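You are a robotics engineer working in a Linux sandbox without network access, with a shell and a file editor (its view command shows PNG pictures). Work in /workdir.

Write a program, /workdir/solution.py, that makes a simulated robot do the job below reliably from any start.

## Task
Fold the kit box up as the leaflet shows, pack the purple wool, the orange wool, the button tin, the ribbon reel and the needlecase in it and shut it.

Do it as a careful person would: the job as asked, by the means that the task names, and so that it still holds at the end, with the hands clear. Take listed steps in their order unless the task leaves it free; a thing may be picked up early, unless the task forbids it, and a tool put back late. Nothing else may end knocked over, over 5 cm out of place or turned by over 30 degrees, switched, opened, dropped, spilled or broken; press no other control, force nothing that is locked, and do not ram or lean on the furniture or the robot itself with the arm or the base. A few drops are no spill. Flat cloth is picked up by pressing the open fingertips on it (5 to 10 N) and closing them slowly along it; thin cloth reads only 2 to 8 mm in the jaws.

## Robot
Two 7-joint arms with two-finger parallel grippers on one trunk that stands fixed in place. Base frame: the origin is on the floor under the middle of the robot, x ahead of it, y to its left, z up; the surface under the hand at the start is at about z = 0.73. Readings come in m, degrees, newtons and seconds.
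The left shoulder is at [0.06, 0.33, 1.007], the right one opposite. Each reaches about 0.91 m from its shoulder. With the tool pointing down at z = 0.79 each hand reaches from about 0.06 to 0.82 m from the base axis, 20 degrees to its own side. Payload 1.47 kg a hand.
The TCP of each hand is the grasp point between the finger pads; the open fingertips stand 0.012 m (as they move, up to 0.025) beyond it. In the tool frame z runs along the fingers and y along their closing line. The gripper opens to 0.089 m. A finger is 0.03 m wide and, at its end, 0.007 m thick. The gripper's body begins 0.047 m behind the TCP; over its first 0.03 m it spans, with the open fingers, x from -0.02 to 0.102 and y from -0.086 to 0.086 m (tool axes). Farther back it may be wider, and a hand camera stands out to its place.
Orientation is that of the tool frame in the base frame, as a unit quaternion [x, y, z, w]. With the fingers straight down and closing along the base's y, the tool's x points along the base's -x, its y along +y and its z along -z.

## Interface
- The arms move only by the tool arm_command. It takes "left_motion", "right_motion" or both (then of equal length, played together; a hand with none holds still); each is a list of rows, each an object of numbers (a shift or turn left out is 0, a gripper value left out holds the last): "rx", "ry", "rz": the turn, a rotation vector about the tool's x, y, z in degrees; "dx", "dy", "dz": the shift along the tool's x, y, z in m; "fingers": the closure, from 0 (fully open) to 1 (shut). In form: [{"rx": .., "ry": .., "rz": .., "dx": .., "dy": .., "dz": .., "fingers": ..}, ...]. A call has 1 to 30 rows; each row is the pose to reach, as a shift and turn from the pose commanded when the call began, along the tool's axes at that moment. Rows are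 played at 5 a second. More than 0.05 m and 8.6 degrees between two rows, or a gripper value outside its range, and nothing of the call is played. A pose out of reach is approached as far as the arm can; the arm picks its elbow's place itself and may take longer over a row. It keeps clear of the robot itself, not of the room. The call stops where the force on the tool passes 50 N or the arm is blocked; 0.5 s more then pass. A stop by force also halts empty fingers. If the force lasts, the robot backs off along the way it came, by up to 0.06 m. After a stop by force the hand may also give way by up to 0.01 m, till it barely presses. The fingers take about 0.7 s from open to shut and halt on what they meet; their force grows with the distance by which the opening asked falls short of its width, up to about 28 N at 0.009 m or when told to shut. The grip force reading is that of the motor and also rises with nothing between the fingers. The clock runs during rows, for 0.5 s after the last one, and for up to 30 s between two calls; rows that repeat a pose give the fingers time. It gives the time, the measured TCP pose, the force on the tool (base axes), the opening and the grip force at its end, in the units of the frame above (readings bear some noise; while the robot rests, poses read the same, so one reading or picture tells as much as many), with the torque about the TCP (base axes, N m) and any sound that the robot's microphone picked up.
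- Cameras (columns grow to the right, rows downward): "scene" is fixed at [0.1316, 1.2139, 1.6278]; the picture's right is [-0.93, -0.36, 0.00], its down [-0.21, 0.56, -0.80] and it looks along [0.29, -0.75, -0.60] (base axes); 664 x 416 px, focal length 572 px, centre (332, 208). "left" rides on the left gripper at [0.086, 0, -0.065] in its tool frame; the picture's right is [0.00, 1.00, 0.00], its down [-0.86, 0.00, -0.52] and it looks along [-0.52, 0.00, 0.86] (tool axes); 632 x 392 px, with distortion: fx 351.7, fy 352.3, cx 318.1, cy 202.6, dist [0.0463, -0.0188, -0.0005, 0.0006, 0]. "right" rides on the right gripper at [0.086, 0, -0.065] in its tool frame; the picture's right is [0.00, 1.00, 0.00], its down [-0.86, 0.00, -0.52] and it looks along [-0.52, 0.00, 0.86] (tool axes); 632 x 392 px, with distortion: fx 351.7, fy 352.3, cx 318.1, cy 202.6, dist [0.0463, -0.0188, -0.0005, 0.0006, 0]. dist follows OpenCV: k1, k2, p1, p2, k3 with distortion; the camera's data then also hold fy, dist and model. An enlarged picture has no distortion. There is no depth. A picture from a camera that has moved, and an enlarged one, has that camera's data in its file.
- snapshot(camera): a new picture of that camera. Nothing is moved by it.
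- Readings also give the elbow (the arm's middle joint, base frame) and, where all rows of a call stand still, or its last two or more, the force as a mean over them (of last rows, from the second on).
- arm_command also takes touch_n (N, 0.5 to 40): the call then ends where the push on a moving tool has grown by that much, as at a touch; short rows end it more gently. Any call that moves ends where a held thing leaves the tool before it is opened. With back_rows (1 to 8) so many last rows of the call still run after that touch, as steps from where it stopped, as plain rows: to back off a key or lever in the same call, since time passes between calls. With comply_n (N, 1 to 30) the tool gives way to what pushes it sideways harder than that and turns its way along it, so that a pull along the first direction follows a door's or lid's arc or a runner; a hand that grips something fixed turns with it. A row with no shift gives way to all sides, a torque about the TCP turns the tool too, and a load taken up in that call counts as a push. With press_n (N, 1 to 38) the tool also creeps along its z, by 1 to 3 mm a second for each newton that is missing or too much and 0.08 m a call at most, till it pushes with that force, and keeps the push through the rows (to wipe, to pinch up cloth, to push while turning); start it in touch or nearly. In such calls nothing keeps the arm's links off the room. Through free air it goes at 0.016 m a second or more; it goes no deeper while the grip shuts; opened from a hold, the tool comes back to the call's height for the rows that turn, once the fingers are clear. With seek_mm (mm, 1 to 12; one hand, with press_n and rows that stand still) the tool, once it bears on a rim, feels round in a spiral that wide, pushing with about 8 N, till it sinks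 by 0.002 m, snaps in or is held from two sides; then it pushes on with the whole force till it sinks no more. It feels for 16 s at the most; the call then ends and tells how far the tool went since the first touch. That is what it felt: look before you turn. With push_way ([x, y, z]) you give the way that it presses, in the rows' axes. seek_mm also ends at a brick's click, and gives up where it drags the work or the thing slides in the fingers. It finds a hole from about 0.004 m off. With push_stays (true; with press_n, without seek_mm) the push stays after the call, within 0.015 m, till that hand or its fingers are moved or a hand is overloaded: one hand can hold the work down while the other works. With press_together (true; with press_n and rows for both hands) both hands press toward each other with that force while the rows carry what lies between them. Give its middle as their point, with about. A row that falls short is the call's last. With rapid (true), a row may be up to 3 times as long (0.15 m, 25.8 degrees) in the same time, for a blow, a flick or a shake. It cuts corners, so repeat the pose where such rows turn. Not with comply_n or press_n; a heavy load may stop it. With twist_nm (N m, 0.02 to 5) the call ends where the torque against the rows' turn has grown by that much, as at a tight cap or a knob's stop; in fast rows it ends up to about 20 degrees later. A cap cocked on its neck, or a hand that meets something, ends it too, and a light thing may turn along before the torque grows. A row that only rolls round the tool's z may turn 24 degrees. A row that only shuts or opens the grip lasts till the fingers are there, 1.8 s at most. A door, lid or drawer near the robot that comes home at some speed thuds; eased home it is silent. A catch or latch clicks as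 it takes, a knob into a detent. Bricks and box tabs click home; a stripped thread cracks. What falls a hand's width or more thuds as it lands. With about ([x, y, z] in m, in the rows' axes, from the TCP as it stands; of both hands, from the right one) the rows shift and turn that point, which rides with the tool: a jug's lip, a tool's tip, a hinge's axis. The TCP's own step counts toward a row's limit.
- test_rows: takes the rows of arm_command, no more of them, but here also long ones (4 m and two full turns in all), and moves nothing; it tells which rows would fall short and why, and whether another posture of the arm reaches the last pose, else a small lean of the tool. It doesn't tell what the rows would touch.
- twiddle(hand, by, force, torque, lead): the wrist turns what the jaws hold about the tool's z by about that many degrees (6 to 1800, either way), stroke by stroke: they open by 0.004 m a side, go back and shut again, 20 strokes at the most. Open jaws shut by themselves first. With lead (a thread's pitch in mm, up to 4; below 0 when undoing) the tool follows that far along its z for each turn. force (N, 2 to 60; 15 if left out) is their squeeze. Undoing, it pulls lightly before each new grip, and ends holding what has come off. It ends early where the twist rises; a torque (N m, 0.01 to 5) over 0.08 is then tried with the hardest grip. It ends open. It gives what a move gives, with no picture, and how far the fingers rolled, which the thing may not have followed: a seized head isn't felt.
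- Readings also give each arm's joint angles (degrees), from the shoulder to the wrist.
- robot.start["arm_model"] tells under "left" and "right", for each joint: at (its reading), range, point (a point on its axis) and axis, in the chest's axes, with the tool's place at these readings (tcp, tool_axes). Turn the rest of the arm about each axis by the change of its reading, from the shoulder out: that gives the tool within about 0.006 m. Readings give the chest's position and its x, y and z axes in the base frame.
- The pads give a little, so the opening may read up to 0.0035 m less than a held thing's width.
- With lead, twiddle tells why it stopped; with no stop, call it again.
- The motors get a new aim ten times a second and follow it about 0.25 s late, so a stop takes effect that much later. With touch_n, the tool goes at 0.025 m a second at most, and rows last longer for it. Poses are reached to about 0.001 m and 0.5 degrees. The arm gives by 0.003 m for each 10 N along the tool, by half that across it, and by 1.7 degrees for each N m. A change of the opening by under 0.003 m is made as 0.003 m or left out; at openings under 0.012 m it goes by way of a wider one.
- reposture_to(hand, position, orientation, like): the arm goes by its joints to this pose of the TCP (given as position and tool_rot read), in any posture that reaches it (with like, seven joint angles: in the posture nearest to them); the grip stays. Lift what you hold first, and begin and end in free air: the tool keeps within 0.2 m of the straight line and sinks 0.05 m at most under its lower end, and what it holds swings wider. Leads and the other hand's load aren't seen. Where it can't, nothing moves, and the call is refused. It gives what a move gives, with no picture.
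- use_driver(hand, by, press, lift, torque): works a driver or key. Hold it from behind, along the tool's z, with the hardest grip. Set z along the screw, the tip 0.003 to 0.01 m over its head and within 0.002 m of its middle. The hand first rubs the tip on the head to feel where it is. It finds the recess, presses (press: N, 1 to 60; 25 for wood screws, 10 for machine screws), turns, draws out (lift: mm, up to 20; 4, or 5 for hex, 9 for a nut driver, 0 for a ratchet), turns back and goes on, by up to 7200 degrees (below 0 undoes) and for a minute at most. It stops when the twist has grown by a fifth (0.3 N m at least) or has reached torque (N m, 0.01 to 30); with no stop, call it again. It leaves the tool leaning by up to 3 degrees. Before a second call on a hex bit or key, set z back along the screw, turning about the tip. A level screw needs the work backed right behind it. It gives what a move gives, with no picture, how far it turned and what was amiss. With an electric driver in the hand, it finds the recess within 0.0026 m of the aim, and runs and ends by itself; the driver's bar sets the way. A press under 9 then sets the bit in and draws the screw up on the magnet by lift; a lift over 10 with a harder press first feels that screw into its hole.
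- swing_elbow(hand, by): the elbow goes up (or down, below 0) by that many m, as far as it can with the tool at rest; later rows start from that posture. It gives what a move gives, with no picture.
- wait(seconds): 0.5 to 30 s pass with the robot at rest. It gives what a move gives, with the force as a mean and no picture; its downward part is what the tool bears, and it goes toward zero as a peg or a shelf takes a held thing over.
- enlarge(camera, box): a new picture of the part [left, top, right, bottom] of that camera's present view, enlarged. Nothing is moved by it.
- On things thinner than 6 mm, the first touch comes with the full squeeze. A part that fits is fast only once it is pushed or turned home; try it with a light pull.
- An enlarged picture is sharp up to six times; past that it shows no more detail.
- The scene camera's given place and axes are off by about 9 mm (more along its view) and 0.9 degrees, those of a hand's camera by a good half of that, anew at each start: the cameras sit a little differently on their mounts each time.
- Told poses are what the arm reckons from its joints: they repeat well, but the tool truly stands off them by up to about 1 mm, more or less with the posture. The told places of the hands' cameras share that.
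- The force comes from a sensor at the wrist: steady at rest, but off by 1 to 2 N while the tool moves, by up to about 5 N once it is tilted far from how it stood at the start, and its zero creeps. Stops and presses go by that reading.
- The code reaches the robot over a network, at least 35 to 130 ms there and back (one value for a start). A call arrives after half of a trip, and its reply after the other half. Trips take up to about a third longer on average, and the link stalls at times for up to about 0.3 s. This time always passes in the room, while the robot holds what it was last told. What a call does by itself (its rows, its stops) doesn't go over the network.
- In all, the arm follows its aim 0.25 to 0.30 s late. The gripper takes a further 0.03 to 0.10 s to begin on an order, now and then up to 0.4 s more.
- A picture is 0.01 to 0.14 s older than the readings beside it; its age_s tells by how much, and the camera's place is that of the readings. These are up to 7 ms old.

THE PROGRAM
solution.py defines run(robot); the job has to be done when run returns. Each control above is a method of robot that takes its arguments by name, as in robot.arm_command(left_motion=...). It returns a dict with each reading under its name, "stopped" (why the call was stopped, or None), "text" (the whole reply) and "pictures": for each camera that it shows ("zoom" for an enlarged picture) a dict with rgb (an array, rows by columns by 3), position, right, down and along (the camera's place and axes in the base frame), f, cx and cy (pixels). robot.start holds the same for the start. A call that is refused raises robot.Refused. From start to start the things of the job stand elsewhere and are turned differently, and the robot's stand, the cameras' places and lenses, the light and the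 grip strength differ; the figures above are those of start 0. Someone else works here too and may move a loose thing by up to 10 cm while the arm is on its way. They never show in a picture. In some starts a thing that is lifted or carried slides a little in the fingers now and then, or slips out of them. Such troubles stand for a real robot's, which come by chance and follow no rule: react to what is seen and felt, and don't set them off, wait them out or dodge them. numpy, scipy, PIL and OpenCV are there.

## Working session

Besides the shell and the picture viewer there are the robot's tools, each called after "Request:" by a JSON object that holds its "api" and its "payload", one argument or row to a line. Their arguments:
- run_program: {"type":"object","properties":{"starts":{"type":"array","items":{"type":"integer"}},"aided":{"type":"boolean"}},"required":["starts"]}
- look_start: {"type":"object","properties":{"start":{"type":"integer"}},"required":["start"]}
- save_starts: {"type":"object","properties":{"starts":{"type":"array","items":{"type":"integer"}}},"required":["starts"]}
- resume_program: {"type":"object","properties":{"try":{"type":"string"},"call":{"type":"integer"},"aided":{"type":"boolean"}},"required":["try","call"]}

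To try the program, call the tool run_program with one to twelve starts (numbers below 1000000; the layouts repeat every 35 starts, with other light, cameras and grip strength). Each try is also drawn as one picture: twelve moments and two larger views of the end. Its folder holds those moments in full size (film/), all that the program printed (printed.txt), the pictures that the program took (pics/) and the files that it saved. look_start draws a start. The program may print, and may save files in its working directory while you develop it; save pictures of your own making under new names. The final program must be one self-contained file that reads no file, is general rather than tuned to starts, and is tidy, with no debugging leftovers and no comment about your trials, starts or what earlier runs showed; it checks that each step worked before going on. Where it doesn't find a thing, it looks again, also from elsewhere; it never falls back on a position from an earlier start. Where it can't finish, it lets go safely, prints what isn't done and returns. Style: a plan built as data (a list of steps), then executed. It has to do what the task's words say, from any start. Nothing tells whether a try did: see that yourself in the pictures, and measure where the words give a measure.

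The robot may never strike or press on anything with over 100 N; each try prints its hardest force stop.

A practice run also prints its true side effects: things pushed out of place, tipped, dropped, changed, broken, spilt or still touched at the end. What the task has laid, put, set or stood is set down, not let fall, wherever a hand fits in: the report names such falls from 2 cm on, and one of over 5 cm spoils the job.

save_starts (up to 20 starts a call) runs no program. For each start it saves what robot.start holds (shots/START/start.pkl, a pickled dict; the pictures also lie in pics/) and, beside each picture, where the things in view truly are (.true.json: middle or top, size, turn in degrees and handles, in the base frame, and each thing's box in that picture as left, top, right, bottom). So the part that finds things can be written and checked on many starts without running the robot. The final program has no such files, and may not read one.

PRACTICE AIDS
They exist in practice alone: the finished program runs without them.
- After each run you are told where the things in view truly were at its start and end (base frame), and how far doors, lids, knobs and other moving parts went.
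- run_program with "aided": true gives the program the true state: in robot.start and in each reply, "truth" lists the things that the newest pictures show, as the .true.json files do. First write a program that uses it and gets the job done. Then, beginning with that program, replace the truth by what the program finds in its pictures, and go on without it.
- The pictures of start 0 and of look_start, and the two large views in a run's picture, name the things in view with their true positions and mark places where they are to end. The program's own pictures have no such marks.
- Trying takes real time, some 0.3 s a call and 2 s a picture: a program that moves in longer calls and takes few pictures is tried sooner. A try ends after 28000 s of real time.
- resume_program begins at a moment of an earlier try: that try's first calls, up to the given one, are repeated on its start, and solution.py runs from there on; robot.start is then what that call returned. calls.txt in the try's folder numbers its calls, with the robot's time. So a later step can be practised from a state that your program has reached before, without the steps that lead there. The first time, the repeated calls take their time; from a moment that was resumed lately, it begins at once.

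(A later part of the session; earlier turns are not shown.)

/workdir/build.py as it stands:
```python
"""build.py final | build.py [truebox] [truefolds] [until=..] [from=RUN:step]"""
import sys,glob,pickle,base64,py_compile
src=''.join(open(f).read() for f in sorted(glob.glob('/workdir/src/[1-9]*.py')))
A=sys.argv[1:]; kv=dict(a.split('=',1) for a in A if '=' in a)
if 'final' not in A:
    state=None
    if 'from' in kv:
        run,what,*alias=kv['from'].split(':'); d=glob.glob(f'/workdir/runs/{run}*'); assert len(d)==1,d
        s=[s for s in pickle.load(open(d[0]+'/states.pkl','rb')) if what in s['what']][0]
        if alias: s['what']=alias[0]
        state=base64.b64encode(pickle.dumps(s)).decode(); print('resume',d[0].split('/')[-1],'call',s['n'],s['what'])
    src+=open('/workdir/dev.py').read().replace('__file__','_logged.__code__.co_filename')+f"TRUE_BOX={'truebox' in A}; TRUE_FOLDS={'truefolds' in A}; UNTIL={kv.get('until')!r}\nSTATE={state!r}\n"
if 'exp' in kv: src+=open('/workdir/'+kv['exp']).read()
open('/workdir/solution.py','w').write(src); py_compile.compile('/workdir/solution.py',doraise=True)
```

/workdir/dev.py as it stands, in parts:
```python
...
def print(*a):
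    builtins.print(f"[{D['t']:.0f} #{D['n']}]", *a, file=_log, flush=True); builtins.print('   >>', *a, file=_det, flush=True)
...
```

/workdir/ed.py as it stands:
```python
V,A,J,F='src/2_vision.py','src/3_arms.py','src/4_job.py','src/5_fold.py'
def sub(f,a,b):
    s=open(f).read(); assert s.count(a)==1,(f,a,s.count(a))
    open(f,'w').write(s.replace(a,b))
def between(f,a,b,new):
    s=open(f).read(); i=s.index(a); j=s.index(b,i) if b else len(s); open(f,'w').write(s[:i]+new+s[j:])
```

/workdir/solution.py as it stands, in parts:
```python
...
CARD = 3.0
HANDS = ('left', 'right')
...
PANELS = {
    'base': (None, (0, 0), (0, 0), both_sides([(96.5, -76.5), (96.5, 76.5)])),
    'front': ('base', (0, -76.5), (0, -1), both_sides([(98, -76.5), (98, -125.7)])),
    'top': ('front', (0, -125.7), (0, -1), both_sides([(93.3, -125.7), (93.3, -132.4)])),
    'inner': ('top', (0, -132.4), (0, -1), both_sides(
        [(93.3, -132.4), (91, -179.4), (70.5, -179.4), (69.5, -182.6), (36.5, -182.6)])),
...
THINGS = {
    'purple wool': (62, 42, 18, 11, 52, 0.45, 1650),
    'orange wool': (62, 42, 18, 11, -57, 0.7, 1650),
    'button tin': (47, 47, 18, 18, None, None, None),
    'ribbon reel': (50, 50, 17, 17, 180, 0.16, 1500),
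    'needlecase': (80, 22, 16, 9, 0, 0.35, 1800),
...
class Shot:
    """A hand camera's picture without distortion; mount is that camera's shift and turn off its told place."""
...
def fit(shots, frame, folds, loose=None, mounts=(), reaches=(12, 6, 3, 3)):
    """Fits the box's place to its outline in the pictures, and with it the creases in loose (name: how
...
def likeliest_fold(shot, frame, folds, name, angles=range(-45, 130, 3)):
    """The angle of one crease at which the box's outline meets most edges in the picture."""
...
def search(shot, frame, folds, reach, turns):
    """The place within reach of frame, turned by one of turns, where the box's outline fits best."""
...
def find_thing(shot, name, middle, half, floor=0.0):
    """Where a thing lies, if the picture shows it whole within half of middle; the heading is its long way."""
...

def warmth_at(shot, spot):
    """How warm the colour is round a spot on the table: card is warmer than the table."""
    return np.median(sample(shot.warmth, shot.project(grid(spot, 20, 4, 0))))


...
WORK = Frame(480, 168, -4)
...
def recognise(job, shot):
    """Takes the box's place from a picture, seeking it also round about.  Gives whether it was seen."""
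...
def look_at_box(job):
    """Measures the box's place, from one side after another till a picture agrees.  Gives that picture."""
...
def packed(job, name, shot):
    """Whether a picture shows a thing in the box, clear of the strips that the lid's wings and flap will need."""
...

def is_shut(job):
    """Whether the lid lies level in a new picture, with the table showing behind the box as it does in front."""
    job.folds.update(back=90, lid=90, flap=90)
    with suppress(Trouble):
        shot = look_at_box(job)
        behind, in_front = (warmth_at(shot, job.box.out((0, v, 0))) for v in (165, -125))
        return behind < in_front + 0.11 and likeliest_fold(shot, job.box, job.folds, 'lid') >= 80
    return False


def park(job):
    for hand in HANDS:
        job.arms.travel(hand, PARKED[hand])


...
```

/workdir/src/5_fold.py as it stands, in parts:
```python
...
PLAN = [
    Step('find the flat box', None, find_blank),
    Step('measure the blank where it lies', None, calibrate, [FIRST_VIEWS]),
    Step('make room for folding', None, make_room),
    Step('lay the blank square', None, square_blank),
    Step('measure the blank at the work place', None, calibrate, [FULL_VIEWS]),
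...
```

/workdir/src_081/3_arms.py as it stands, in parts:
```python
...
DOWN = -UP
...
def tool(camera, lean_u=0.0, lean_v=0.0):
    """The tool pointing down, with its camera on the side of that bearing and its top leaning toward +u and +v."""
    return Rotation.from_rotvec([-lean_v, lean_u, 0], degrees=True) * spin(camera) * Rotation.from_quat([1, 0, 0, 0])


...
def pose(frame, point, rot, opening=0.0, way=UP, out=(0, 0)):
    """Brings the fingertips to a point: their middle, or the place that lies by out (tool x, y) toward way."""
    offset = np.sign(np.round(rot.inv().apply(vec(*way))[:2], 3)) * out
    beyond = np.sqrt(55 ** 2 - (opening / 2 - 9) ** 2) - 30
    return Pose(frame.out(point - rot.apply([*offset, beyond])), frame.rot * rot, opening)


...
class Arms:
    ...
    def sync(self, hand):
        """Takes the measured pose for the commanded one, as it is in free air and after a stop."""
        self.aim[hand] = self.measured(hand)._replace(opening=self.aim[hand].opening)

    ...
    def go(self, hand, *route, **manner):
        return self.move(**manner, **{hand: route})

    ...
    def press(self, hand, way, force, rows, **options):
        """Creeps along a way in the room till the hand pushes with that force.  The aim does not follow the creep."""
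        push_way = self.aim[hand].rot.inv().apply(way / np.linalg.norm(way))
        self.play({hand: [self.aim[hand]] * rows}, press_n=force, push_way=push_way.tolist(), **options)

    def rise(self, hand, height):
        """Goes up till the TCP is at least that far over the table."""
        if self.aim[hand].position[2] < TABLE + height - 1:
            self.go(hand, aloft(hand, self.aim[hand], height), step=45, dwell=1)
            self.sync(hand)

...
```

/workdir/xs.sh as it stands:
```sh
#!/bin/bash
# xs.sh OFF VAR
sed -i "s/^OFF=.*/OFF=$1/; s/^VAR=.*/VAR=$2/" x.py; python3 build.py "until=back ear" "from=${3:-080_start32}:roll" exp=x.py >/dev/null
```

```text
truly, parts that move: kit box left back ear turns from 90 (shut) to 0 (open) degrees: 0 at the start, -70 to 150 on the way, 89.4 at the end; kit box back wall turns from 90 (shut) to 0 (open) degrees: -0 at the start, -0 to 90.5 on the way, 87.4 at the end; kit box left side turns from 90 (shut) to 0 (open) degrees: 0 at the start, 0 to 158.6 on the way, 89.8 at the end; kit box left front ear turns from 90 (shut) to 0 (open) degrees: -0 at the start, -70.1 to 151.6 on the way, 89.6 at the end; kit box left lid wing turns from 90 (shut) to 0 (open) degrees: 0 at the start, 0 to 172 on the way, 89.2 at the end; kit box lid turns from 90 (shut) to 0 (open) degrees: 0 at the start, -2.8 to 92.9 on the way, 92.9 at the end; kit box front wall turns from 90 (shut) to 0 (open) degrees: -0 at the start, -0 to 90.9 on the way, 89.4 at the end; kit box right back ear turns from 90 (shut) to 0 (open) degrees: 0 at the start, -78.9 to 150.6 on the way, 89.4 at the end
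The box is folded, packed and shut.

start 1789: the program ran to its end; ended at 828 s after 437 calls; force stops 0; side effects: none; picture: runs/086_start1789/film.png
truly, at the start (base frame, m): kit box middle [0.577, 0.223, 0.731], turned 38.0 degrees; purple wool middle [0.558, -0.035, 0.739], turned -91.0 degrees; kit box inside top [0.576, 0.225, 0.733], turned 38.0 degrees; orange wool middle [0.488, -0.12, 0.739], turned -26.0 degrees; button tin middle [0.88, -0.087, 0.739], turned 133.0 degrees; ribbon reel middle [0.68, -0.058, 0.738], turned 2.0 degrees; needlecase middle [0.735, -0.203, 0.738], turned -22.0 degrees; kit box left back ear middle [0.42, 0.228, 0.731], turned to 0.0 degrees (shut 90.0, open 0.0); kit box left side middle [0.482, 0.148, 0.731], turned to 0.0 degrees (shut 90.0, open 0.0); kit box back wall middle [0.514, 0.303, 0.731], turned to -0.0 degrees (shut 90.0, open 0.0); kit box left lid wing middle [0.366, 0.313, 0.731], turned to 0.0 degrees (shut 90.0, open 0.0); kit box lid middle [0.455, 0.378, 0.731], turned to 0.0 degrees (shut 90.0, open 0.0); kit box left front ear middle [0.545, 0.068, 0.731], turned to -0.0 degrees (shut 90.0, open 0.0); kit box front wall middle [0.639, 0.143, 0.731], turned to -0.0 degrees (shut 90.0, open 0.0); kit box wall top middle [0.657, 0.122, 0.731], turned to -0.0 degrees (shut 90.0, open 0.0); kit box right back ear middle [0.61, 0.377, 0.731], turned to 0.0 degrees (shut 90.0, open 0.0)
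truly, at the end (base frame, m): kit box middle [0.475, 0.162, 0.731], turned -4.0 degrees; purple wool middle [0.424, 0.137, 0.742], turned -94.0 degrees; kit box inside top [0.475, 0.164, 0.733], turned -4.0 degrees; orange wool middle [0.481, 0.134, 0.742], turned -94.0 degrees; button tin middle [0.501, 0.2, 0.742], turned 38.0 degrees; kit box left back ear middle [0.411, 0.24, 0.756], turned to 89.4 degrees (shut 90.0, open 0.0); kit box back wall middle [0.48, 0.24, 0.756], turned to 87.4 degrees (shut 90.0, open 0.0); kit box left lid wing middle [0.383, 0.172, 0.762], turned to 89.6 degrees (shut 90.0, open 0.0); kit box lid middle [0.475, 0.169, 0.781], turned to 92.2 degrees (shut 90.0, open 0.0); kit box left side middle [0.379, 0.168, 0.756], turned to 90.1 degrees (shut 90.0, open 0.0); kit box right back ear middle [0.548, 0.231, 0.756], turned to 89.4 degrees (shut 90.0, open 0.0); kit box wall top middle [0.47, 0.089, 0.781], turned to 87.3 degrees (shut 90.0, open 0.0); kit box front wall middle [0.47, 0.085, 0.756], turned to 89.4 degrees (shut 90.0, open 0.0); kit box left front ear middle [0.403, 0.093, 0.756], turned to 89.6 degrees (shut 90.0, open 0.0); kit box inner wall middle [0.47, 0.092, 0.757], turned to 91.9 degrees (shut 90.0, open 0.0); kit box lid flap middle [0.471, 0.097, 0.761], turned to 87.4 degrees (shut 90.0, open 0.0)
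truly, parts that move: kit box left back ear turns from 90 (shut) to 0 (open) degrees: 0 at the start, -77.5 to 152.3 on the way, 89.4 at the end; kit box left side turns from 90 (shut) to 0 (open) degrees: 0 at the start, 0 to 160.7 on the way, 90.1 at the end; kit box back wall turns from 90 (shut) to 0 (open) degrees: -0 at the start, -0 to 90.5 on the way, 87.4 at the end; kit box left lid wing turns from 90 (shut) to 0 (open) degrees: 0 at the start, 0 to 172 on the way, 89.6 at the end; kit box lid turns from 90 (shut) to 0 (open) degrees: 0 at the start, -2 to 92.2 on the way, 92.2 at the end; kit box left front ear turns from 90 (shut) to 0 (open) degrees: -0 at the start, -77.5 to 154.4 on the way, 89.6 at the end; kit box front wall turns from 90 (shut) to 0 (open) degrees: -0 at the start, -0 to 90.6 on the way, 89.4 at the end; kit box wall top turns from 90 (shut) to 0 (open) degrees: -0 at the start, -0 to 98.8 on the way, 87.3 at the end
The box is folded, packed and shut.

start 2035: the program ran to its end; ended at 953 s after 532 calls; force stops 1, the hardest at 50 N; side effects: none; picture: runs/086_start2035/film.png
truly, at the start (base frame, m): kit box middle [0.647, 0.176, 0.731], turned 84.0 degrees; purple wool middle [0.592, -0.057, 0.739], turned -30.0 degrees; kit box inside top [0.646, 0.176, 0.733], turned 84.0 degrees; orange wool middle [0.469, -0.071, 0.739], turned 73.0 degrees; button tin middle [0.693, -0.101, 0.739], turned 118.0 degrees; ribbon reel middle [0.814, -0.19, 0.738], turned 137.0 degrees; needlecase middle [0.701, -0.182, 0.738], turned -144.0 degrees; kit box lid middle [0.451, 0.196, 0.731], turned to 0.0 degrees (shut 90.0, open 0.0); kit box right lid wing middle [0.459, 0.306, 0.731], turned to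 0.0 degrees (shut 90.0, open 0.0); kit box back wall middle [0.547, 0.186, 0.731], turned to -0.0 degrees (shut 90.0, open 0.0); kit box right back ear middle [0.559, 0.306, 0.731], turned to 0.0 degrees (shut 90.0, open 0.0); kit box lid flap middle [0.36, 0.205, 0.731], turned to 0.0 degrees (shut 90.0, open 0.0); kit box left lid wing middle [0.437, 0.086, 0.731], turned to 0.0 degrees (shut 90.0, open 0.0); kit box left back ear middle [0.535, 0.066, 0.731], turned to 0.0 degrees (shut 90.0, open 0.0); kit box right side middle [0.66, 0.297, 0.731], turned to 0.0 degrees (shut 90.0, open 0.0); kit box left side middle [0.635, 0.055, 0.731], turned to 0.0 degrees (shut 90.0, open 0.0)
truly, at the end (base frame, m): kit box middle [0.465, 0.156, 0.731], turned -3.0 degrees; kit box inside top [0.465, 0.157, 0.733], turned -3.0 degrees; orange wool middle [0.472, 0.128, 0.742], turned -93.0 degrees; button tin middle [0.49, 0.192, 0.742], turned 7.0 degrees; kit box left back ear middle [0.4, 0.233, 0.756], turned to 89.4 degrees (shut 90.0, open 0.0); kit box back wall middle [0.469, 0.233, 0.756], turned to 87.4 degrees (shut 90.0, open 0.0); kit box lid middle [0.466, 0.163, 0.78], turned to 93.0 degrees (shut 90.0, open 0.0); kit box left lid wing middle [0.373, 0.165, 0.761], turned to 89.2 degrees (shut 90.0, open 0.0); kit box right back ear middle [0.538, 0.225, 0.756], turned to 89.4 degrees (shut 90.0, open 0.0); kit box left side middle [0.369, 0.161, 0.756], turned to 90.2 degrees (shut 90.0, open 0.0); kit box wall top middle [0.461, 0.082, 0.781], turned to 83.6 degrees (shut 90.0, open 0.0); kit box front wall middle [0.461, 0.079, 0.756], turned to 89.4 degrees (shut 90.0, open 0.0); kit box left front ear middle [0.394, 0.086, 0.756], turned to 89.6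 degrees (shut 90.0, open 0.0); kit box inner wall middle [0.461, 0.086, 0.757], turned to 95.6 degrees (shut 90.0, open 0.0); kit box lid flap middle [0.462, 0.091, 0.759], turned to 86.6 degrees (shut 90.0, open 0.0); kit box right front ear middle [0.528, 0.079, 0.756], turned to 89.6 degrees (shut 90.0, open 0.0)
truly, parts that move: kit box lid turns from 90 (shut) to 0 (open) degrees: 0 at the start, -2 to 93 on the way, 93 at the end; kit box right lid wing turns from 90 (shut) to 0 (open) degrees: 0 at the start, 0 to 172 on the way, 89.2 at the end; kit box back wall turns from 90 (shut) to 0 (open) degrees: -0 at the start, -0.1 to 90.5 on the way, 87.4 at the end; kit box right back ear turns from 90 (shut) to 0 (open) degrees: 0 at the start, -78.7 to 152.7 on the way, 89.4 at the end; kit box lid flap turns from 90 (shut) to 0 (open) degrees: 0 at the start, -0.6 to 114 on the way, 86.6 at the end; kit box left lid wing turns from 90 (shut) to 0 (open) degrees: 0 at the start, 0 to 172 on the way, 89.2 at the end; kit box left back ear turns from 90 (shut) to 0 (open) degrees: 0 at the start, -77.2 to 151.2 on the way, 89.4 at the end; kit box right side turns from 90 (shut) to 0 (open) degrees: 0 at the start, -0.1 to 161.1 on the way, 90.3 at the end
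roll the front wall over and lock it: the tabs have not clicked home
roll the front wall over and lock it: stopped in row 2 (left hand): the force on the tool passed its limit at 50 N (the readings are from after the stop); the commanded pose is now the measured one
The box is folded, packed and shut.

start 2281: the program ran to its end; ended at 912 s after 467 calls; force stops 0; side effects: none; picture: runs/086_start2281/film.png
truly, at the start (base frame, m): kit box middle [0.567, 0.165, 0.731], turned 125.0 degrees; purple wool middle [0.823, -0.2, 0.739], turned -36.0 degrees; kit box inside top [0.566, 0.164, 0.733], turned 125.0 degrees; orange wool middle [0.566, -0.246, 0.739], turned 44.0 degrees; button tin middle [0.562, -0.085, 0.739], turned -52.0 degrees; ribbon reel middle [0.705, -0.165, 0.738], turned 30.0 degrees; needlecase middle [0.717, -0.055, 0.738], turned -47.0 degrees; kit box right back ear middle [0.415, 0.205, 0.731], turned to 0.0 degrees (shut 90.0, open 0.0); kit box back wall middle [0.485, 0.106, 0.731], turned to -0.0 degrees (shut 90.0, open 0.0); kit box right lid wing middle [0.34, 0.139, 0.731], turned to 0.0 degrees (shut 90.0, open 0.0); kit box lid middle [0.406, 0.051, 0.731], turned to 0.0 degrees (shut 90.0, open 0.0); kit box right side middle [0.497, 0.264, 0.731], turned to 0.0 degrees (shut 90.0, open 0.0); kit box left lid wing middle [0.468, -0.041, 0.731], turned to 0.0 degrees (shut 90.0, open 0.0); kit box lid flap middle [0.332, -0.002, 0.731], turned to 0.0 degrees (shut 90.0, open 0.0); kit box left back ear middle [0.555, 0.008, 0.731], turned to 0.0 degrees (shut 90.0, open 0.0); kit box right front ear middle [0.581, 0.323, 0.731], turned to -0.0 degrees (shut 90.0, open 0.0)
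truly, at the end (base frame, m): kit box middle [0.468, 0.166, 0.731], turned -2.0 degrees; kit box inside top [0.468, 0.168, 0.733], turned -2.0 degrees; button tin middle [0.495, 0.204, 0.742], turned -172.0 degrees; kit box left back ear middle [0.402, 0.243, 0.756], turned to 89.4 degrees (shut 90.0, open 0.0); kit box back wall middle [0.471, 0.244, 0.756], turned to 87.4 degrees (shut 90.0, open 0.0); kit box lid middle [0.468, 0.174, 0.781], turned to 92.5 degrees (shut 90.0, open 0.0); kit box left lid wing middle [0.376, 0.174, 0.762], turned to 89.7 degrees (shut 90.0, open 0.0); kit box right back ear middle [0.54, 0.237, 0.756], turned to 89.4 degrees (shut 90.0, open 0.0); kit box left side middle [0.371, 0.17, 0.756], turned to 89.9 degrees (shut 90.0, open 0.0); kit box wall top middle [0.465, 0.093, 0.781], turned to 86.6 degrees (shut 90.0, open 0.0); kit box front wall middle [0.465, 0.09, 0.756], turned to 89.4 degrees (shut 90.0, open 0.0); kit box left front ear middle [0.397, 0.096, 0.756], turned to 89.6 degrees (shut 90.0, open 0.0); kit box inner wall middle [0.465, 0.097, 0.757], turned to 92.6 degrees (shut 90.0, open 0.0); kit box lid flap middle [0.465, 0.101, 0.761], turned to 87.1 degrees (shut 90.0, open 0.0); kit box right lid wing middle [0.56, 0.167, 0.762], turned to 89.6 degrees (shut 90.0, open 0.0); kit box right front ear middle [0.532, 0.09, 0.756], turned to 89.6 degrees (shut 90.0, open 0.0)
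truly, parts that move: kit box right back ear turns from 90 (shut) to 0 (open) degrees: 0 at the start, -78.2 to 149.3 on the way, 89.4 at the end; kit box back wall turns from 90 (shut) to 0 (open) degrees: -0 at the start, -0 to 90.5 on the way, 87.4 at the end; kit box right lid wing turns from 90 (shut) to 0 (open) degrees: 0 at the start, 0 to 172 on the way, 89.6 at the end; kit box lid turns from 90 (shut) to 0 (open) degrees: 0 at the start, -2 to 92.5 on the way, 92.5 at the end; kit box right side turns from 90 (shut) to 0 (open) degrees: 0 at the start, 0 to 160.9 on the way, 89.9 at the end; kit box left lid wing turns from 90 (shut) to 0 (open) degrees: 0 at the start, 0 to 172 on the way, 89.7 at the end; kit box lid flap turns from 90 (shut) to 0 (open) degrees: 0 at the start, -0.8 to 115.9 on the way, 87.1 at the end; kit box left back ear turns from 90 (shut) to 0 (open) degrees: 0 at the start, -77.5 to 153.9 on the way, 89.4 at the end
The box is folded, packed and shut.

start 2527: the program ran to its end; ended at 885 s after 474 calls; force stops 0; side effects: none; picture: runs/086_start2527/film.png
truly, at the start (base frame, m): kit box middle [0.593, 0.212, 0.731], turned 26.0 degrees; purple wool middle [0.711, -0.198, 0.739], turned -137.0 degrees; kit box inside top [0.592, 0.213, 0.733], turned 26.0 degrees; orange wool middle [0.541, -0.157, 0.739], turned 48.0 degrees; button tin middle [0.804, -0.066, 0.739], turned 90.0 degrees; ribbon reel middle [0.672, -0.05, 0.738], turned 90.0 degrees; needlecase middle [0.798, 0.013, 0.738], turned 150.0 degrees; kit box left side middle [0.483, 0.159, 0.731], turned to 0.0 degrees (shut 90.0, open 0.0); kit box left back ear middle [0.44, 0.25, 0.731], turned to 0.0 degrees (shut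 90.0, open 0.0); kit box left front ear middle [0.528, 0.067, 0.731], turned to -0.0 degrees (shut 90.0, open 0.0); kit box back wall middle [0.549, 0.303, 0.731], turned to -0.0 degrees (shut 90.0, open 0.0); kit box left lid wing middle [0.406, 0.345, 0.731], turned to 0.0 degrees (shut 90.0, open 0.0); kit box front wall middle [0.636, 0.12, 0.731], turned to -0.0 degrees (shut 90.0, open 0.0); kit box wall top middle [0.648, 0.095, 0.731], turned to -0.0 degrees (shut 90.0, open 0.0); kit box lid middle [0.507, 0.39, 0.731], turned to 0.0 degrees (shut 90.0, open 0.0); kit box inner wall middle [0.66, 0.07, 0.731], turned to -0.0 degrees (shut 90.0, open 0.0)
truly, at the end (base frame, m): kit box middle [0.479, 0.162, 0.731], turned -4.0 degrees; kit box inside top [0.479, 0.164, 0.733], turned -4.0 degrees; ribbon reel middle [0.437, 0.202, 0.741], turned -29.0 degrees; needlecase middle [0.534, 0.139, 0.741], turned 86.0 degrees; kit box left back ear middle [0.415, 0.241, 0.756], turned to 89.4 degrees (shut 90.0, open 0.0); kit box back wall middle [0.484, 0.24, 0.756], turned to 87.3 degrees (shut 90.0, open 0.0); kit box left lid wing middle [0.387, 0.173, 0.763], turned to 89.5 degrees (shut 90.0, open 0.0); kit box lid middle [0.479, 0.17, 0.782], turned to 91.4 degrees (shut 90.0, open 0.0); kit box left side middle [0.383, 0.169, 0.756], turned to 90.0 degrees (shut 90.0, open 0.0); kit box right back ear middle [0.553, 0.231, 0.756], turned to 89.4 degrees (shut 90.0, open 0.0); kit box wall top middle [0.474, 0.089, 0.781], turned to 88.5 degrees (shut 90.0, open 0.0); kit box front wall middle [0.474, 0.086, 0.756], turned to 89.4 degrees (shut 90.0, open 0.0); kit box left front ear middle [0.407, 0.094, 0.756], turned to 89.6 degrees (shut 90.0,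 open 0.0); kit box lid flap middle [0.474, 0.097, 0.763], turned to 88.0 degrees (shut 90.0, open 0.0); kit box inner wall middle [0.474, 0.093, 0.757], turned to 90.7 degrees (shut 90.0, open 0.0); kit box right front ear middle [0.541, 0.085, 0.756], turned to 89.6 degrees (shut 90.0, open 0.0)
truly, parts that move: kit box left side turns from 90 (shut) to 0 (open) degrees: 0 at the start, 0 to 160.5 on the way, 90 at the end; kit box left back ear turns from 90 (shut) to 0 (open) degrees: 0 at the start, -77.2 to 151.2 on the way, 89.4 at the end; kit box left front ear turns from 90 (shut) to 0 (open) degrees: -0 at the start, -77.3 to 153.7 on the way, 89.6 at the end; kit box back wall turns from 90 (shut) to 0 (open) degrees: -0 at the start, -0.3 to 90.5 on the way, 87.3 at the end; kit box left lid wing turns from 90 (shut) to 0 (open) degrees: 0 at the start, 0 to 172 on the way, 89.5 at the end; kit box front wall turns from 90 (shut) to 0 (open) degrees: -0 at the start, -0 to 90.6 on the way, 89.4 at the end; kit box wall top turns from 90 (shut) to 0 (open) degrees: -0 at the start, -0.1 to 98 on the way, 88.5 at the end; kit box lid turns from 90 (shut) to 0 (open) degrees: 0 at the start, -4.7 to 91.4 on the way, 91.4 at the end
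pack the purple wool: the purple wool is not in the grip
The box is folded, packed and shut.

start 2774: the program ran to its end; ended at 839 s after 464 calls; force stops 0; side effects: none; picture: runs/086_start2774/film.png
truly, at the start (base frame, m): kit box middle [0.513, 0.261, 0.731], turned 50.0 degrees; purple wool middle [0.438, 0.002, 0.739], turned -33.0 degrees; kit box inside top [0.512, 0.262, 0.733], turned 50.0 degrees; orange wool middle [0.813, -0.089, 0.739], turned 34.0 degrees; button tin middle [0.432, -0.08, 0.739], turned 150.0 degrees; ribbon reel middle [0.651, -0.065, 0.738], turned -56.0 degrees; needlecase middle [0.543, -0.135, 0.738], turned 138.0 degrees; kit box left side middle [0.435, 0.168, 0.731], turned to 0.0 degrees (shut 90.0, open 0.0); kit box front wall middle [0.59, 0.195, 0.731], turned to -0.0 degrees (shut 90.0, open 0.0); kit box back wall middle [0.436, 0.326, 0.731], turned to -0.0 degrees (shut 90.0, open 0.0); kit box left front ear middle [0.513, 0.102, 0.731], turned to -0.0 degrees (shut 90.0, open 0.0); kit box left back ear middle [0.358, 0.234, 0.731], turned to 0.0 degrees (shut 90.0, open 0.0); kit box wall top middle [0.611, 0.177, 0.731], turned to -0.0 degrees (shut 90.0, open 0.0); kit box inner wall middle [0.632, 0.16, 0.731], turned to -0.0 degrees (shut 90.0, open 0.0); kit box right side middle [0.591, 0.353, 0.731], turned to 0.0 degrees (shut 90.0, open 0.0); kit box right front ear middle [0.669, 0.287, 0.731], turned to -0.0 degrees (shut 90.0, open 0.0)
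truly, at the end (base frame, m): kit box middle [0.474, 0.168, 0.731], turned -4.0 degrees; kit box inside top [0.474, 0.17, 0.733], turned -4.0 degrees; orange wool middle [0.48, 0.14, 0.742], turned -94.0 degrees; ribbon reel middle [0.433, 0.208, 0.741], turned -174.0 degrees; needlecase middle [0.529, 0.144, 0.741], turned 86.0 degrees; kit box left back ear middle [0.411, 0.246, 0.756], turned to 89.4 degrees (shut 90.0, open 0.0); kit box back wall middle [0.48, 0.245, 0.756], turned to 87.3 degrees (shut 90.0, open 0.0); kit box left lid wing middle [0.382, 0.178, 0.763], turned to 89.3 degrees (shut 90.0, open 0.0); kit box lid middle [0.475, 0.175, 0.782], turned to 91.5 degrees (shut 90.0, open 0.0); kit box left side middle [0.378, 0.175, 0.756], turned to 90.3 degrees (shut 90.0, open 0.0); kit box right back ear middle [0.548, 0.236, 0.756], turned to 89.4 degrees (shut 90.0, open 0.0); kit box wall top middle [0.469, 0.094, 0.781], turned to 89.1 degrees (shut 90.0, open 0.0); kit box front wall middle [0.469, 0.091, 0.756], turned to 89.4 degrees (shut 90.0, open 0.0); kit box left front ear middle [0.402, 0.099, 0.756], turned to 89.6 degrees (shut 90.0, open 0.0); kit box lid flap middle [0.47, 0.103, 0.763], turned to 88.0 degrees (shut 90.0, open 0.0); kit box inner wall middle [0.469, 0.098, 0.757], turned to 90.0 degrees (shut 90.0, open 0.0)
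truly, parts that move: kit box left side turns from 90 (shut) to 0 (open) degrees: 0 at the start, 0 to 160.5 on the way, 90.3 at the end; kit box front wall turns from 90 (shut) to 0 (open) degrees: -0 at the start, -0 to 90.6 on the way, 89.4 at the end; kit box back wall turns from 90 (shut) to 0 (open) degrees: -0 at the start, -0.1 to 90.5 on the way, 87.3 at the end; kit box left front ear turns from 90 (shut) to 0 (open) degrees: -0 at the start, -77.1 to 154.8 on the way, 89.6 at the end; kit box left back ear turns from 90 (shut) to 0 (open) degrees: 0 at the start, -77 to 151.9 on the way, 89.4 at the end; kit box wall top turns from 90 (shut) to 0 (open) degrees: -0 at the start, -0 to 98.5 on the way, 89.1 at the end; kit box inner wall turns from 90 (shut) to 0 (open) degrees: -0 at the start, -0 to 109.2 on the way, 90 at the end; kit box right side turns from 90 (shut) to 0 (open) degrees: 0 at the start, 0 to 161 on the way, 90.3 at the end
The box is folded, packed and shut.

start 3020: the program ran to its end; ended at 894 s after 467 calls; force stops 0; side effects: none; picture: runs/086_start3020/film.png
truly, at the start (base frame, m): kit box middle [0.537, 0.155, 0.731], turned 118.0 degrees; purple wool middle [0.639, -0.044, 0.739], turned 102.0 degrees; kit box inside top [0.536, 0.154, 0.733], turned 118.0 degrees; orange wool middle [0.731, -0.183, 0.739], turned -156.0 degrees; button tin middle [0.517, -0.191, 0.739], turned -148.0 degrees; ribbon reel middle [0.718, -0.042, 0.738], turned -95.0 degrees; needlecase middle [0.874, -0.13, 0.738], turned 12.0 degrees; kit box right side middle [0.48, 0.262, 0.731], turned to 0.0 degrees (shut 90.0, open 0.0); kit box right back ear middle [0.391, 0.214, 0.731], turned to 0.0 degrees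 (shut 90.0, open 0.0); kit box back wall middle [0.448, 0.107, 0.731], turned to -0.0 degrees (shut 90.0, open 0.0); kit box left lid wing middle [0.413, -0.037, 0.731], turned to 0.0 degrees (shut 90.0, open 0.0); kit box right front ear middle [0.57, 0.31, 0.731], turned to -0.0 degrees (shut 90.0, open 0.0); kit box right lid wing middle [0.308, 0.158, 0.731], turned to 0.0 degrees (shut 90.0, open 0.0); kit box left back ear middle [0.505, 0.001, 0.731], turned to 0.0 degrees (shut 90.0, open 0.0); kit box front wall middle [0.626, 0.203, 0.731], turned to -0.0 degrees (shut 90.0, open 0.0); kit box lid middle [0.363, 0.062, 0.731], turned to 0.0 degrees (shut 90.0, open 0.0)
truly, at the end (base frame, m): kit box middle [0.471, 0.164, 0.731], turned -4.0 degrees; purple wool middle [0.422, 0.14, 0.742], turned 87.0 degrees; kit box inside top [0.471, 0.166, 0.733], turned -4.0 degrees; kit box left back ear middle [0.407, 0.242, 0.756], turned to 89.4 degrees (shut 90.0, open 0.0); kit box back wall middle [0.476, 0.242, 0.756], turned to 87.4 degrees (shut 90.0, open 0.0); kit box left lid wing middle [0.379, 0.175, 0.762], turned to 89.7 degrees (shut 90.0, open 0.0); kit box lid middle [0.471, 0.172, 0.781], turned to 92.2 degrees (shut 90.0, open 0.0); kit box left side middle [0.375, 0.171, 0.756], turned to 90.4 degrees (shut 90.0, open 0.0); kit box right back ear middle [0.545, 0.233, 0.756], turned to 89.5 degrees (shut 90.0, open 0.0); kit box wall top middle [0.466, 0.091, 0.781], turned to 89.4 degrees (shut 90.0, open 0.0); kit box front wall middle [0.466, 0.088, 0.756], turned to 89.4 degrees (shut 90.0, open 0.0); kit box left front ear middle [0.399, 0.096, 0.756], turned to 89.6 degrees (shut 90.0, open 0.0); kit box inner wall middle [0.466,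 0.095, 0.756], turned to 89.8 degrees (shut 90.0, open 0.0); kit box lid flap middle [0.467, 0.099, 0.761], turned to 87.4 degrees (shut 90.0, open 0.0); kit box right front ear middle [0.533, 0.087, 0.756], turned to 89.6 degrees (shut 90.0, open 0.0); kit box right lid wing middle [0.563, 0.162, 0.762], turned to 89.3 degrees (shut 90.0, open 0.0)
truly, parts that move: kit box right side turns from 90 (shut) to 0 (open) degrees: 0 at the start, -0.1 to 161.1 on the way, 90.4 at the end; kit box right back ear turns from 90 (shut) to 0 (open) degrees: 0 at the start, -78.9 to 153.9 on the way, 89.5 at the end; kit box back wall turns from 90 (shut) to 0 (open) degrees: -0 at the start, -0 to 90.5 on the way, 87.4 at the end; kit box left lid wing turns from 90 (shut) to 0 (open) degrees: 0 at the start, 0 to 172 on the way, 89.7 at the end; kit box right front ear turns from 90 (shut) to 0 (open) degrees: -0 at the start, -78.9 to 154.4 on the way, 89.6 at the end; kit box right lid wing turns from 90 (shut) to 0 (open) degrees: 0 at the start, 0 to 172 on the way, 89.3 at the end; kit box left back ear turns from 90 (shut) to 0 (open) degrees: 0 at the start, -77.2 to 155.5 on the way, 89.4 at the end; kit box front wall turns from 90 (shut) to 0 (open) degrees: -0 at the start, -0 to 90.7 on the way, 89.4 at the end
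The box is folded, packed and shut.

start 3266: the program ran to its end; ended at 1020 s after 545 calls; force stops 0; side effects: none; picture: runs/086_start3266/film.png
truly, at the start (base frame, m): kit box middle [0.6, 0.235, 0.731], turned 82.0 degrees; purple wool middle [0.628, -0.18, 0.739], turned 108.0 degrees; kit box inside top [0.598, 0.235, 0.733], turned 82.0 degrees; orange wool middle [0.758, -0.015, 0.739], turned -151.0 degrees; button tin middle [0.618, -0.071, 0.739], turned 140.0 degrees; ribbon reel middle [0.754, -0.154, 0.738], turned -156.0 degrees; needlecase middle [0.458, -0.048, 0.738], turned 34.0 degrees; kit box back wall middle [0.499, 0.248, 0.731], turned to -0.0 degrees (shut 90.0, open 0.0); kit box lid middle [0.404, 0.261, 0.731], turned to 0.0 degrees (shut 90.0, open 0.0); kit box right back ear middle [0.516, 0.368, 0.731], turned to 0.0 degrees (shut 90.0, open 0.0); kit box right lid wing middle [0.416, 0.371, 0.731], turned to 0.0 degrees (shut 90.0, open 0.0); kit box left back ear middle [0.483, 0.128, 0.731], turned to 0.0 degrees (shut 90.0, open 0.0); kit box left lid wing middle [0.386, 0.152, 0.731], turned to 0.0 degrees (shut 90.0, open 0.0); kit box lid flap middle [0.313, 0.274, 0.731], turned to 0.0 degrees (shut 90.0, open 0.0); kit box right side middle [0.616, 0.355, 0.731], turned to 0.0 degrees (shut 90.0, open 0.0); kit box left side middle [0.583, 0.114, 0.731], turned to 0.0 degrees (shut 90.0, open 0.0)
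truly, at the end (base frame, m): kit box middle [0.466, 0.154, 0.731], turned 0.0 degrees; kit box inside top [0.466, 0.156, 0.733], turned 0.0 degrees; orange wool middle [0.476, 0.127, 0.742], turned 90.0 degrees; button tin middle [0.49, 0.195, 0.742], turned 27.0 degrees; needlecase middle [0.524, 0.135, 0.741], turned -89.0 degrees; kit box wall top middle [0.466, 0.081, 0.781], turned to 89.3 degrees (shut 90.0, open 0.0); kit box lid middle [0.466, 0.162, 0.78], turned to 92.6 degrees (shut 90.0, open 0.0); kit box lid flap middle [0.466, 0.089, 0.76], turned to 87.0 degrees (shut 90.0, open 0.0); kit box inner wall middle [0.466, 0.085, 0.757], turned to 89.9 degrees (shut 90.0, open 0.0); kit box front wall middle [0.466, 0.078, 0.756], turned to 89.4 degrees (shut 90.0, open 0.0); kit box right front ear middle [0.533, 0.081, 0.756], turned to 89.6 degrees (shut 90.0, open 0.0); kit box left front ear middle [0.399, 0.081, 0.756], turned to 89.6 degrees (shut 90.0, open 0.0); kit box right lid wing middle [0.558, 0.158, 0.762], turned to 89.2 degrees (shut 90.0, open 0.0); kit box left lid wing middle [0.374, 0.158, 0.762], turned to 89.3 degrees (shut 90.0, open 0.0); kit box right side middle [0.563, 0.154, 0.756], turned to 89.9 degrees (shut 90.0, open 0.0); kit box left side middle [0.37, 0.154, 0.756], turned to 90.3 degrees (shut 90.0, open 0.0)
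truly, parts that move: kit box back wall turns from 90 (shut) to 0 (open) degrees: -0 at the start, -0.1 to 90.5 on the way, 87.4 at the end; kit box lid turns from 90 (shut) to 0 (open) degrees: 0 at the start, -2.8 to 92.7 on the way, 92.6 at the end; kit box right back ear turns from 90 (shut) to 0 (open) degrees: 0 at the start, -78.4 to 150.3 on the way, 89.4 at the end; kit box right lid wing turns from 90 (shut) to 0 (open) degrees: 0 at the start, 0 to 172 on the way, 89.2 at the end; kit box left back ear turns from 90 (shut) to 0 (open) degrees: 0 at the start, -76.9 to 152.4 on the way, 89.4 at the end; kit box left lid wing turns from 90 (shut) to 0 (open) degrees: 0 at the start, 0 to 172 on the way, 89.3 at the end; kit box lid flap turns from 90 (shut) to 0 (open) degrees: 0 at the start, -0.7 to 115.6 on the way, 87 at the end; kit box right side turns from 90 (shut) to 0 (open) degrees: 0 at the start, 0 to 160.9 on the way, 89.9 at the end
shut the lid: the lid has not stayed shut
shut the lid: the lid has not stayed shut
shut the lid: the lid has not stayed shut
shut the lid: the lid has not stayed shut
shut the lid: the lid has not stayed shut
Not done: shut the lid; take the hands clear
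```

```bash
cd /workdir; python3 - <<'EOF'
import glob
from PIL import Image, ImageDraw
d='runs/086_start3266'
ps=sorted(glob.glob(d+'/pics/*.png'),key=lambda p:int(p.split('/')[-1].split('_')[0]))[-12:]
M=Image.new('RGB',(1600,248*3))
for k,p in enumerate(ps):
    im=Image.open(p).convert('RGB').resize((400,248)); ImageDraw.Draw(im).text((4,4),p.split('/')[-1],fill=(255,255,0)); M.paste(im,(400*(k%4),248*(k//4)))
M.save('pics/fin.png')
EOF
```

```text
(no output)
```

View /workdir/pics/fin.png

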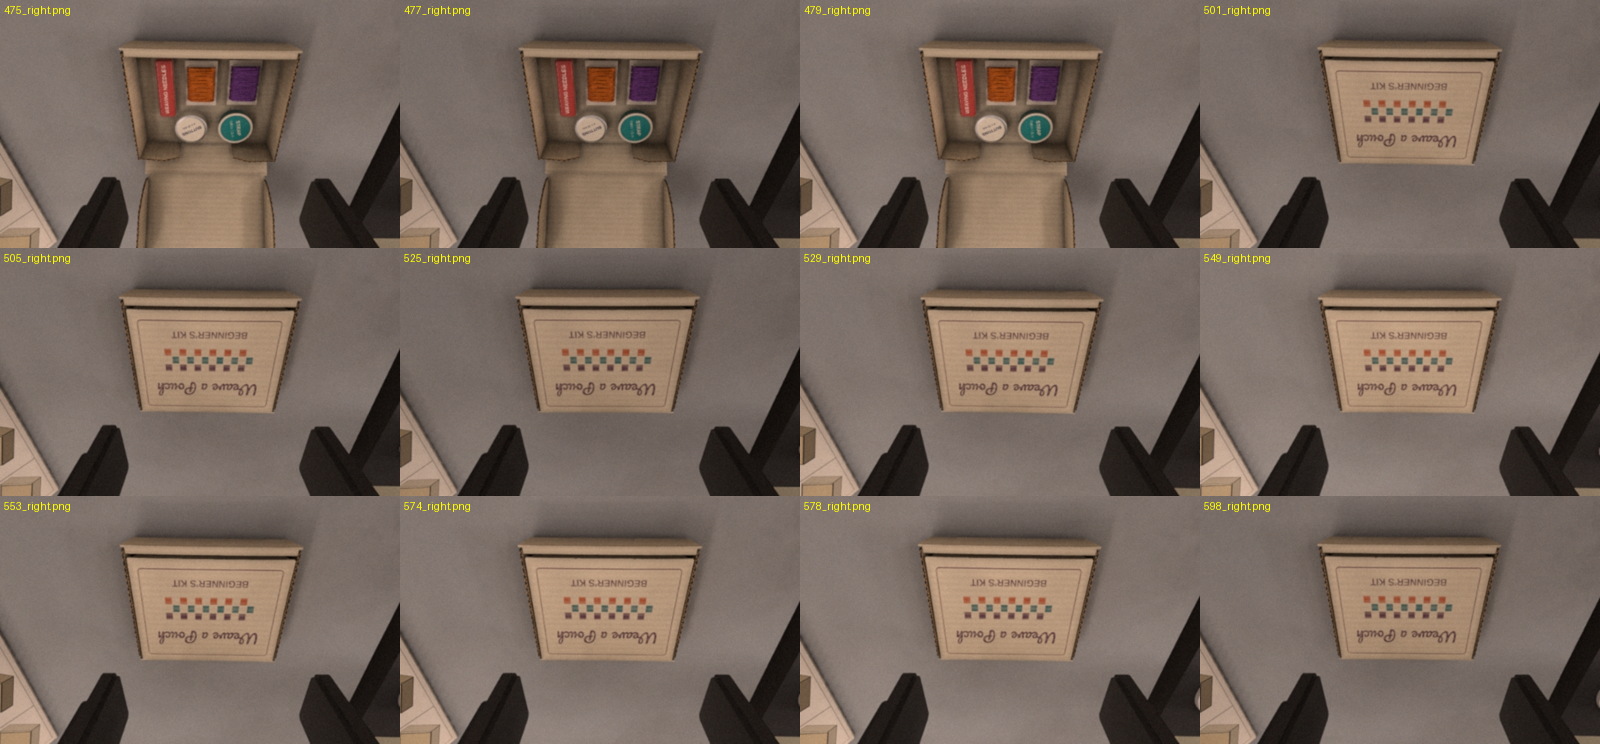

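```bash
cd /workdir; cat runs/086_start3266/pics/598_right.json | head -c 600; echo; ls runs/086_start3266/pics | grep png | head -24 | tr '\n' ' '; cat > sh_t.py <<'EOF'
import sys,glob,json
import numpy as np
from PIL import Image
exec(open('/workdir/solution.py').read())
def load(p,m):
    j=json.load(open(p[:-4]+'.json')); j['rgb']=np.array(Image.open(p).convert('RGB')); return Shot(j,m)
SH={n:90 for n in PANELS if n!='base'}
for d in sorted(sum((glob.glob(f'/workdir/runs/{a}*') for a in sys.argv[1:]),[])):
    ps=sorted(glob.glob(d+'/pics/*t.png'),key=lambda p:int(p.split('/')[-1].split('_')[0]))
    # the seven pictures at the work place: three right, then four left
    hs=''.join(p.split('_')[-1][0] for p in ps); k=hs.index('lrrrllll',4)+1
    mounts={h:np.zeros(6) for h in HANDS}
    shots=[load(p,mounts[p.split('_')[-1][:-4]]) for p in ps[k:k+7]]
    box=search(shots[0],WORK,{},40,range(-9,10,3))
    box,_,ag,vis=fit(shots,box,{},mounts=[mounts['right'],mounts['left']])
    out=[]
    for p in (ps[-1],ps[-2]):
        class J: pass
        job=J(); job.box=box; job.folds=dict(SH); shot=load(p,mounts['right']); ok=recognise(job,shot)
        b,f=(warmth_at(shot, job.box.out((0, v, 0))) for v in (165,-125))
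        out.append(f"ok={ok:d} behind-front={b-f:+.2f} lid={likeliest_fold(shot,job.box,job.folds,'lid'):.0f} fit={job.folds['lid']:.0f}/{job.folds['back']:.0f}")
    print(d.split('/')[-1],f'{ag/vis:.2f}',' | '.join(out))
EOF
python3 sh_t.py 081 086
```

```text
{"position": [0.4678, 0.0269, 1.0295], "right": [-1.0, -0.0033, 0.0028], "down": [-0.0014, 0.8541, 0.5202], "along": [-0.0042, 0.5202, -0.854], "f": 351.7, "cx": 318.1, "cy": 202.6, "fy": 352.3, "dist": [0.0463, -0.0188, -0.0005, 0.0006, 0], "model": "radial", "age_s": 0.037}
000_left.png 000_right.png 000_scene.png 006_left.png 009_left.png 012_left.png 015_left.png 019_left.png 025_right.png 029_right.png 044_right.png 049_left.png 070_left.png 075_right.png 078_right.png 082_right.png 088_left.png 091_left.png 094_left.png 097_left.png 106_left.png 119_left.png 138_left.png 148_right.png 081_start136 0.88 ok=1 behind-front=-0.02 lid=87 fit=89/88 | ok=1 behind-front=+0.21 lid=96 fit=90/95
081_start247 0.82 ok=1 behind-front=+0.07 lid=90 fit=89/89 | ok=1 behind-front=+0.31 lid=90 fit=90/99
081_start358 0.93 ok=1 behind-front=-0.07 lid=87 fit=89/88 | ok=1 behind-front=+0.16 lid=90 fit=90/98
081_start469 0.86 ok=1 behind-front=+0.00 lid=99 fit=89/88 | ok=1 behind-front=+0.22 lid=93 fit=90/98
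081_start580 0.86 ok=1 behind-front=-0.13 lid=87 fit=87/89 | ok=1 behind-front=+0.19 lid=-36 fit=90/98
081_start691 0.84 ok=1 behind-front=-0.01 lid=90 fit=89/89 | ok=1 behind-front=+0.18 lid=-30 fit=90/98
086_start1050 0.82 ok=1 behind-front=-0.05 lid=87 fit=89/89 | ok=1 behind-front=+0.17 lid=90 fit=90/100
086_start1296 0.90 ok=1 behind-front=-0.07 lid=87 fit=89/89 | ok=1 behind-front=+0.15 lid=87 fit=90/100
086_start1543 0.74 ok=1 behind-front=-0.10 lid=87 fit=87/89 | ok=1 behind-front=+0.10 lid=93 fit=90/97
086_start1789 0.90 ok=1 behind-front=-0.09 lid=87 fit=89/89 | ok=1 behind-front=+0.19 lid=90 fit=90/99
086_start2035 0.91 ok=1 behind-front=-0.01 lid=93 fit=90/89 | ok=1 behind-front=+0.22 lid=96 fit=90/97
086_start2281 0.86 ok=1 behind-front=-0.04 lid=90 fit=89/89 | ok=1 behind-front=+0.19 lid=-24 fit=90/99
086_start2527 0.83 ok=1 behind-front=-0.12 lid=87 fit=89/88 | ok=1 behind-front=+0.10 lid=90 fit=90/97
086_start2774 0.93 ok=1 behind-front=+0.04 lid=90 fit=89/88 | ok=1 behind-front=+0.27 lid=99 fit=90/94
086_start3020 0.79 ok=1 behind-front=+0.03 lid=90 fit=89/89 | ok=1 behind-front=+0.25 lid=-21 fit=90/90
086_start3266 0.82 ok=1 behind-front=+0.16 lid=87 fit=88/88 | ok=1 behind-front=+0.16 lid=90 fit=88/88
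```

```bash
cd /workdir; grep -l "not stayed shut" runs/*/log.txt runs/*/printed.txt 2>/dev/null; cat > e.py <<'EOF'
from ed import *
between(F, "def is_shut(job):", "def park(job):", '''def is_shut(job):
    """Whether the lid lies level in a new picture and hides all that is packed."""
    job.folds.update(back=90, lid=90, flap=90)
    with suppress(Trouble):
        shot = look_at_box(job)
        showing = sum(packed(job, name, shot) for name in THINGS)
        return showing < 2 and likeliest_fold(shot, job.box, job.folds, 'lid') >= 80
    return False


''')
s=open(V).read(); a=s.index("\n\ndef warmth_at"); open(V,'w').write(s[:a])
EOF
python3 e.py; python3 build.py final; diff runs/086_start3266/solution.py solution.py
python3 - <<'EOF'
s=open('/workdir/sh_t.py').read()
s=s.replace("job=J();","job=J(); job.things={};").replace("b,f=(warmth_at(shot, job.box.out((0, v, 0))) for v in (165,-125))","n=sum(packed(job,name,shot) for name in THINGS); n2=sum(find_thing(shot,name,job.box.origin,150,CARD) is not None for name in THINGS)").replace("behind-front={b-f:+.2f}","showing={n}/{n2}")
open('/workdir/sh_t.py','w').write(s)
EOF
python3 sh_t.py 081 086
```

```text
runs/086_start3266/printed.txt
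357,361d356
< def warmth_at(shot, spot):
<     """How warm the colour is round a spot on the table: card is warmer than the table."""
<     return np.median(sample(shot.warmth, shot.project(grid(spot, 20, 4, 0))))
< 
< 
1243c1238
<     """Whether the lid lies level in a new picture, with the table showing behind the box as it does in front."""
---
>     """Whether the lid lies level in a new picture and hides all that is packed."""
1247,1248c1242,1243
<         behind, in_front = (warmth_at(shot, job.box.out((0, v, 0))) for v in (165, -125))
<         return behind < in_front + 0.11 and likeliest_fold(shot, job.box, job.folds, 'lid') >= 80
---
>         showing = sum(packed(job, name, shot) for name in THINGS)
>         return showing < 2 and likeliest_fold(shot, job.box, job.folds, 'lid') >= 80
081_start136 0.88 ok=1 showing=0/0 lid=87 fit=89/88 | ok=1 showing=5/5 lid=96 fit=90/95
081_start247 0.82 ok=1 showing=0/0 lid=90 fit=89/89 | ok=1 showing=5/5 lid=90 fit=90/99
081_start358 0.93 ok=1 showing=0/0 lid=87 fit=89/88 | ok=1 showing=5/5 lid=90 fit=90/98
081_start469 0.86 ok=1 showing=0/0 lid=99 fit=89/88 | ok=1 showing=5/5 lid=93 fit=90/98
081_start580 0.86 ok=1 showing=0/0 lid=87 fit=87/89 | ok=1 showing=5/5 lid=-36 fit=90/98
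081_start691 0.84 ok=1 showing=0/0 lid=90 fit=89/89 | ok=1 showing=5/5 lid=-30 fit=90/98
086_start1050 0.82 ok=1 showing=0/0 lid=87 fit=89/89 | ok=1 showing=5/5 lid=90 fit=90/100
086_start1296 0.90 ok=1 showing=0/0 lid=87 fit=89/89 | ok=1 showing=5/5 lid=87 fit=90/100
086_start1543 0.74 ok=1 showing=0/0 lid=87 fit=87/89 | ok=1 showing=5/5 lid=93 fit=90/97
086_start1789 0.90 ok=1 showing=0/0 lid=87 fit=89/89 | ok=1 showing=5/5 lid=90 fit=90/99
086_start2035 0.91 ok=1 showing=0/0 lid=93 fit=90/89 | ok=1 showing=5/5 lid=96 fit=90/97
086_start2281 0.86 ok=1 showing=0/0 lid=90 fit=89/89 | ok=1 showing=5/5 lid=-24 fit=90/99
086_start2527 0.83 ok=1 showing=0/0 lid=87 fit=89/88 | ok=1 showing=5/5 lid=90 fit=90/97
086_start2774 0.93 ok=1 showing=0/0 lid=90 fit=89/88 | ok=1 showing=5/5 lid=99 fit=90/94
086_start3020 0.79 ok=1 showing=0/0 lid=90 fit=89/89 | ok=1 showing=5/5 lid=-21 fit=90/90
086_start3266 0.82 ok=1 showing=0/0 lid=87 fit=88/88 | ok=1 showing=0/0 lid=90 fit=88/88
```

```bash
cd /workdir; cat > x.py <<'EOF'

OFF=0
VAR=0
def lock_front(job):
    arms = job.arms
    for h in HANDS: arms.sync(h)
    arms.aim['right'] = arms.aim['right']._replace(opening=0)
    def astride(v, height, opening):
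        return pose(job.box, (0, v + OFF, height), tool(0), opening)
    arms.go('right', astride(-72.5, 65, 30), astride(-72.5, 5, 30), dwell=1)
    for place in [((-72.5, 5, 0), (-72.5, 8, 0), (-72.5, 8, 12)),
                  ((-71, 5, 0), (-73.5, 8, 0), (-72.5, 5, 12)),
                  ][VAR]:
        arms.go('right', astride(*place), step=3, dwell=3)
    arms.go('right', astride(-72.5, 12, 30), astride(-73, 65, 30), astride(-73, 62, 0), dwell=2)
    arms.go('right', astride(-73, 56, 0), step=3)
    arms.press('right', DOWN, 22, 12)
    arms.sync('right')
    arms.rise('right', 130)
    raise SystemExit
PLAN[:] = [s._replace(action=lock_front) if 'roll' in s.what else s for s in PLAN]
EOF
./xs.sh 0 0 080_start27
```

```text
(no output)
```

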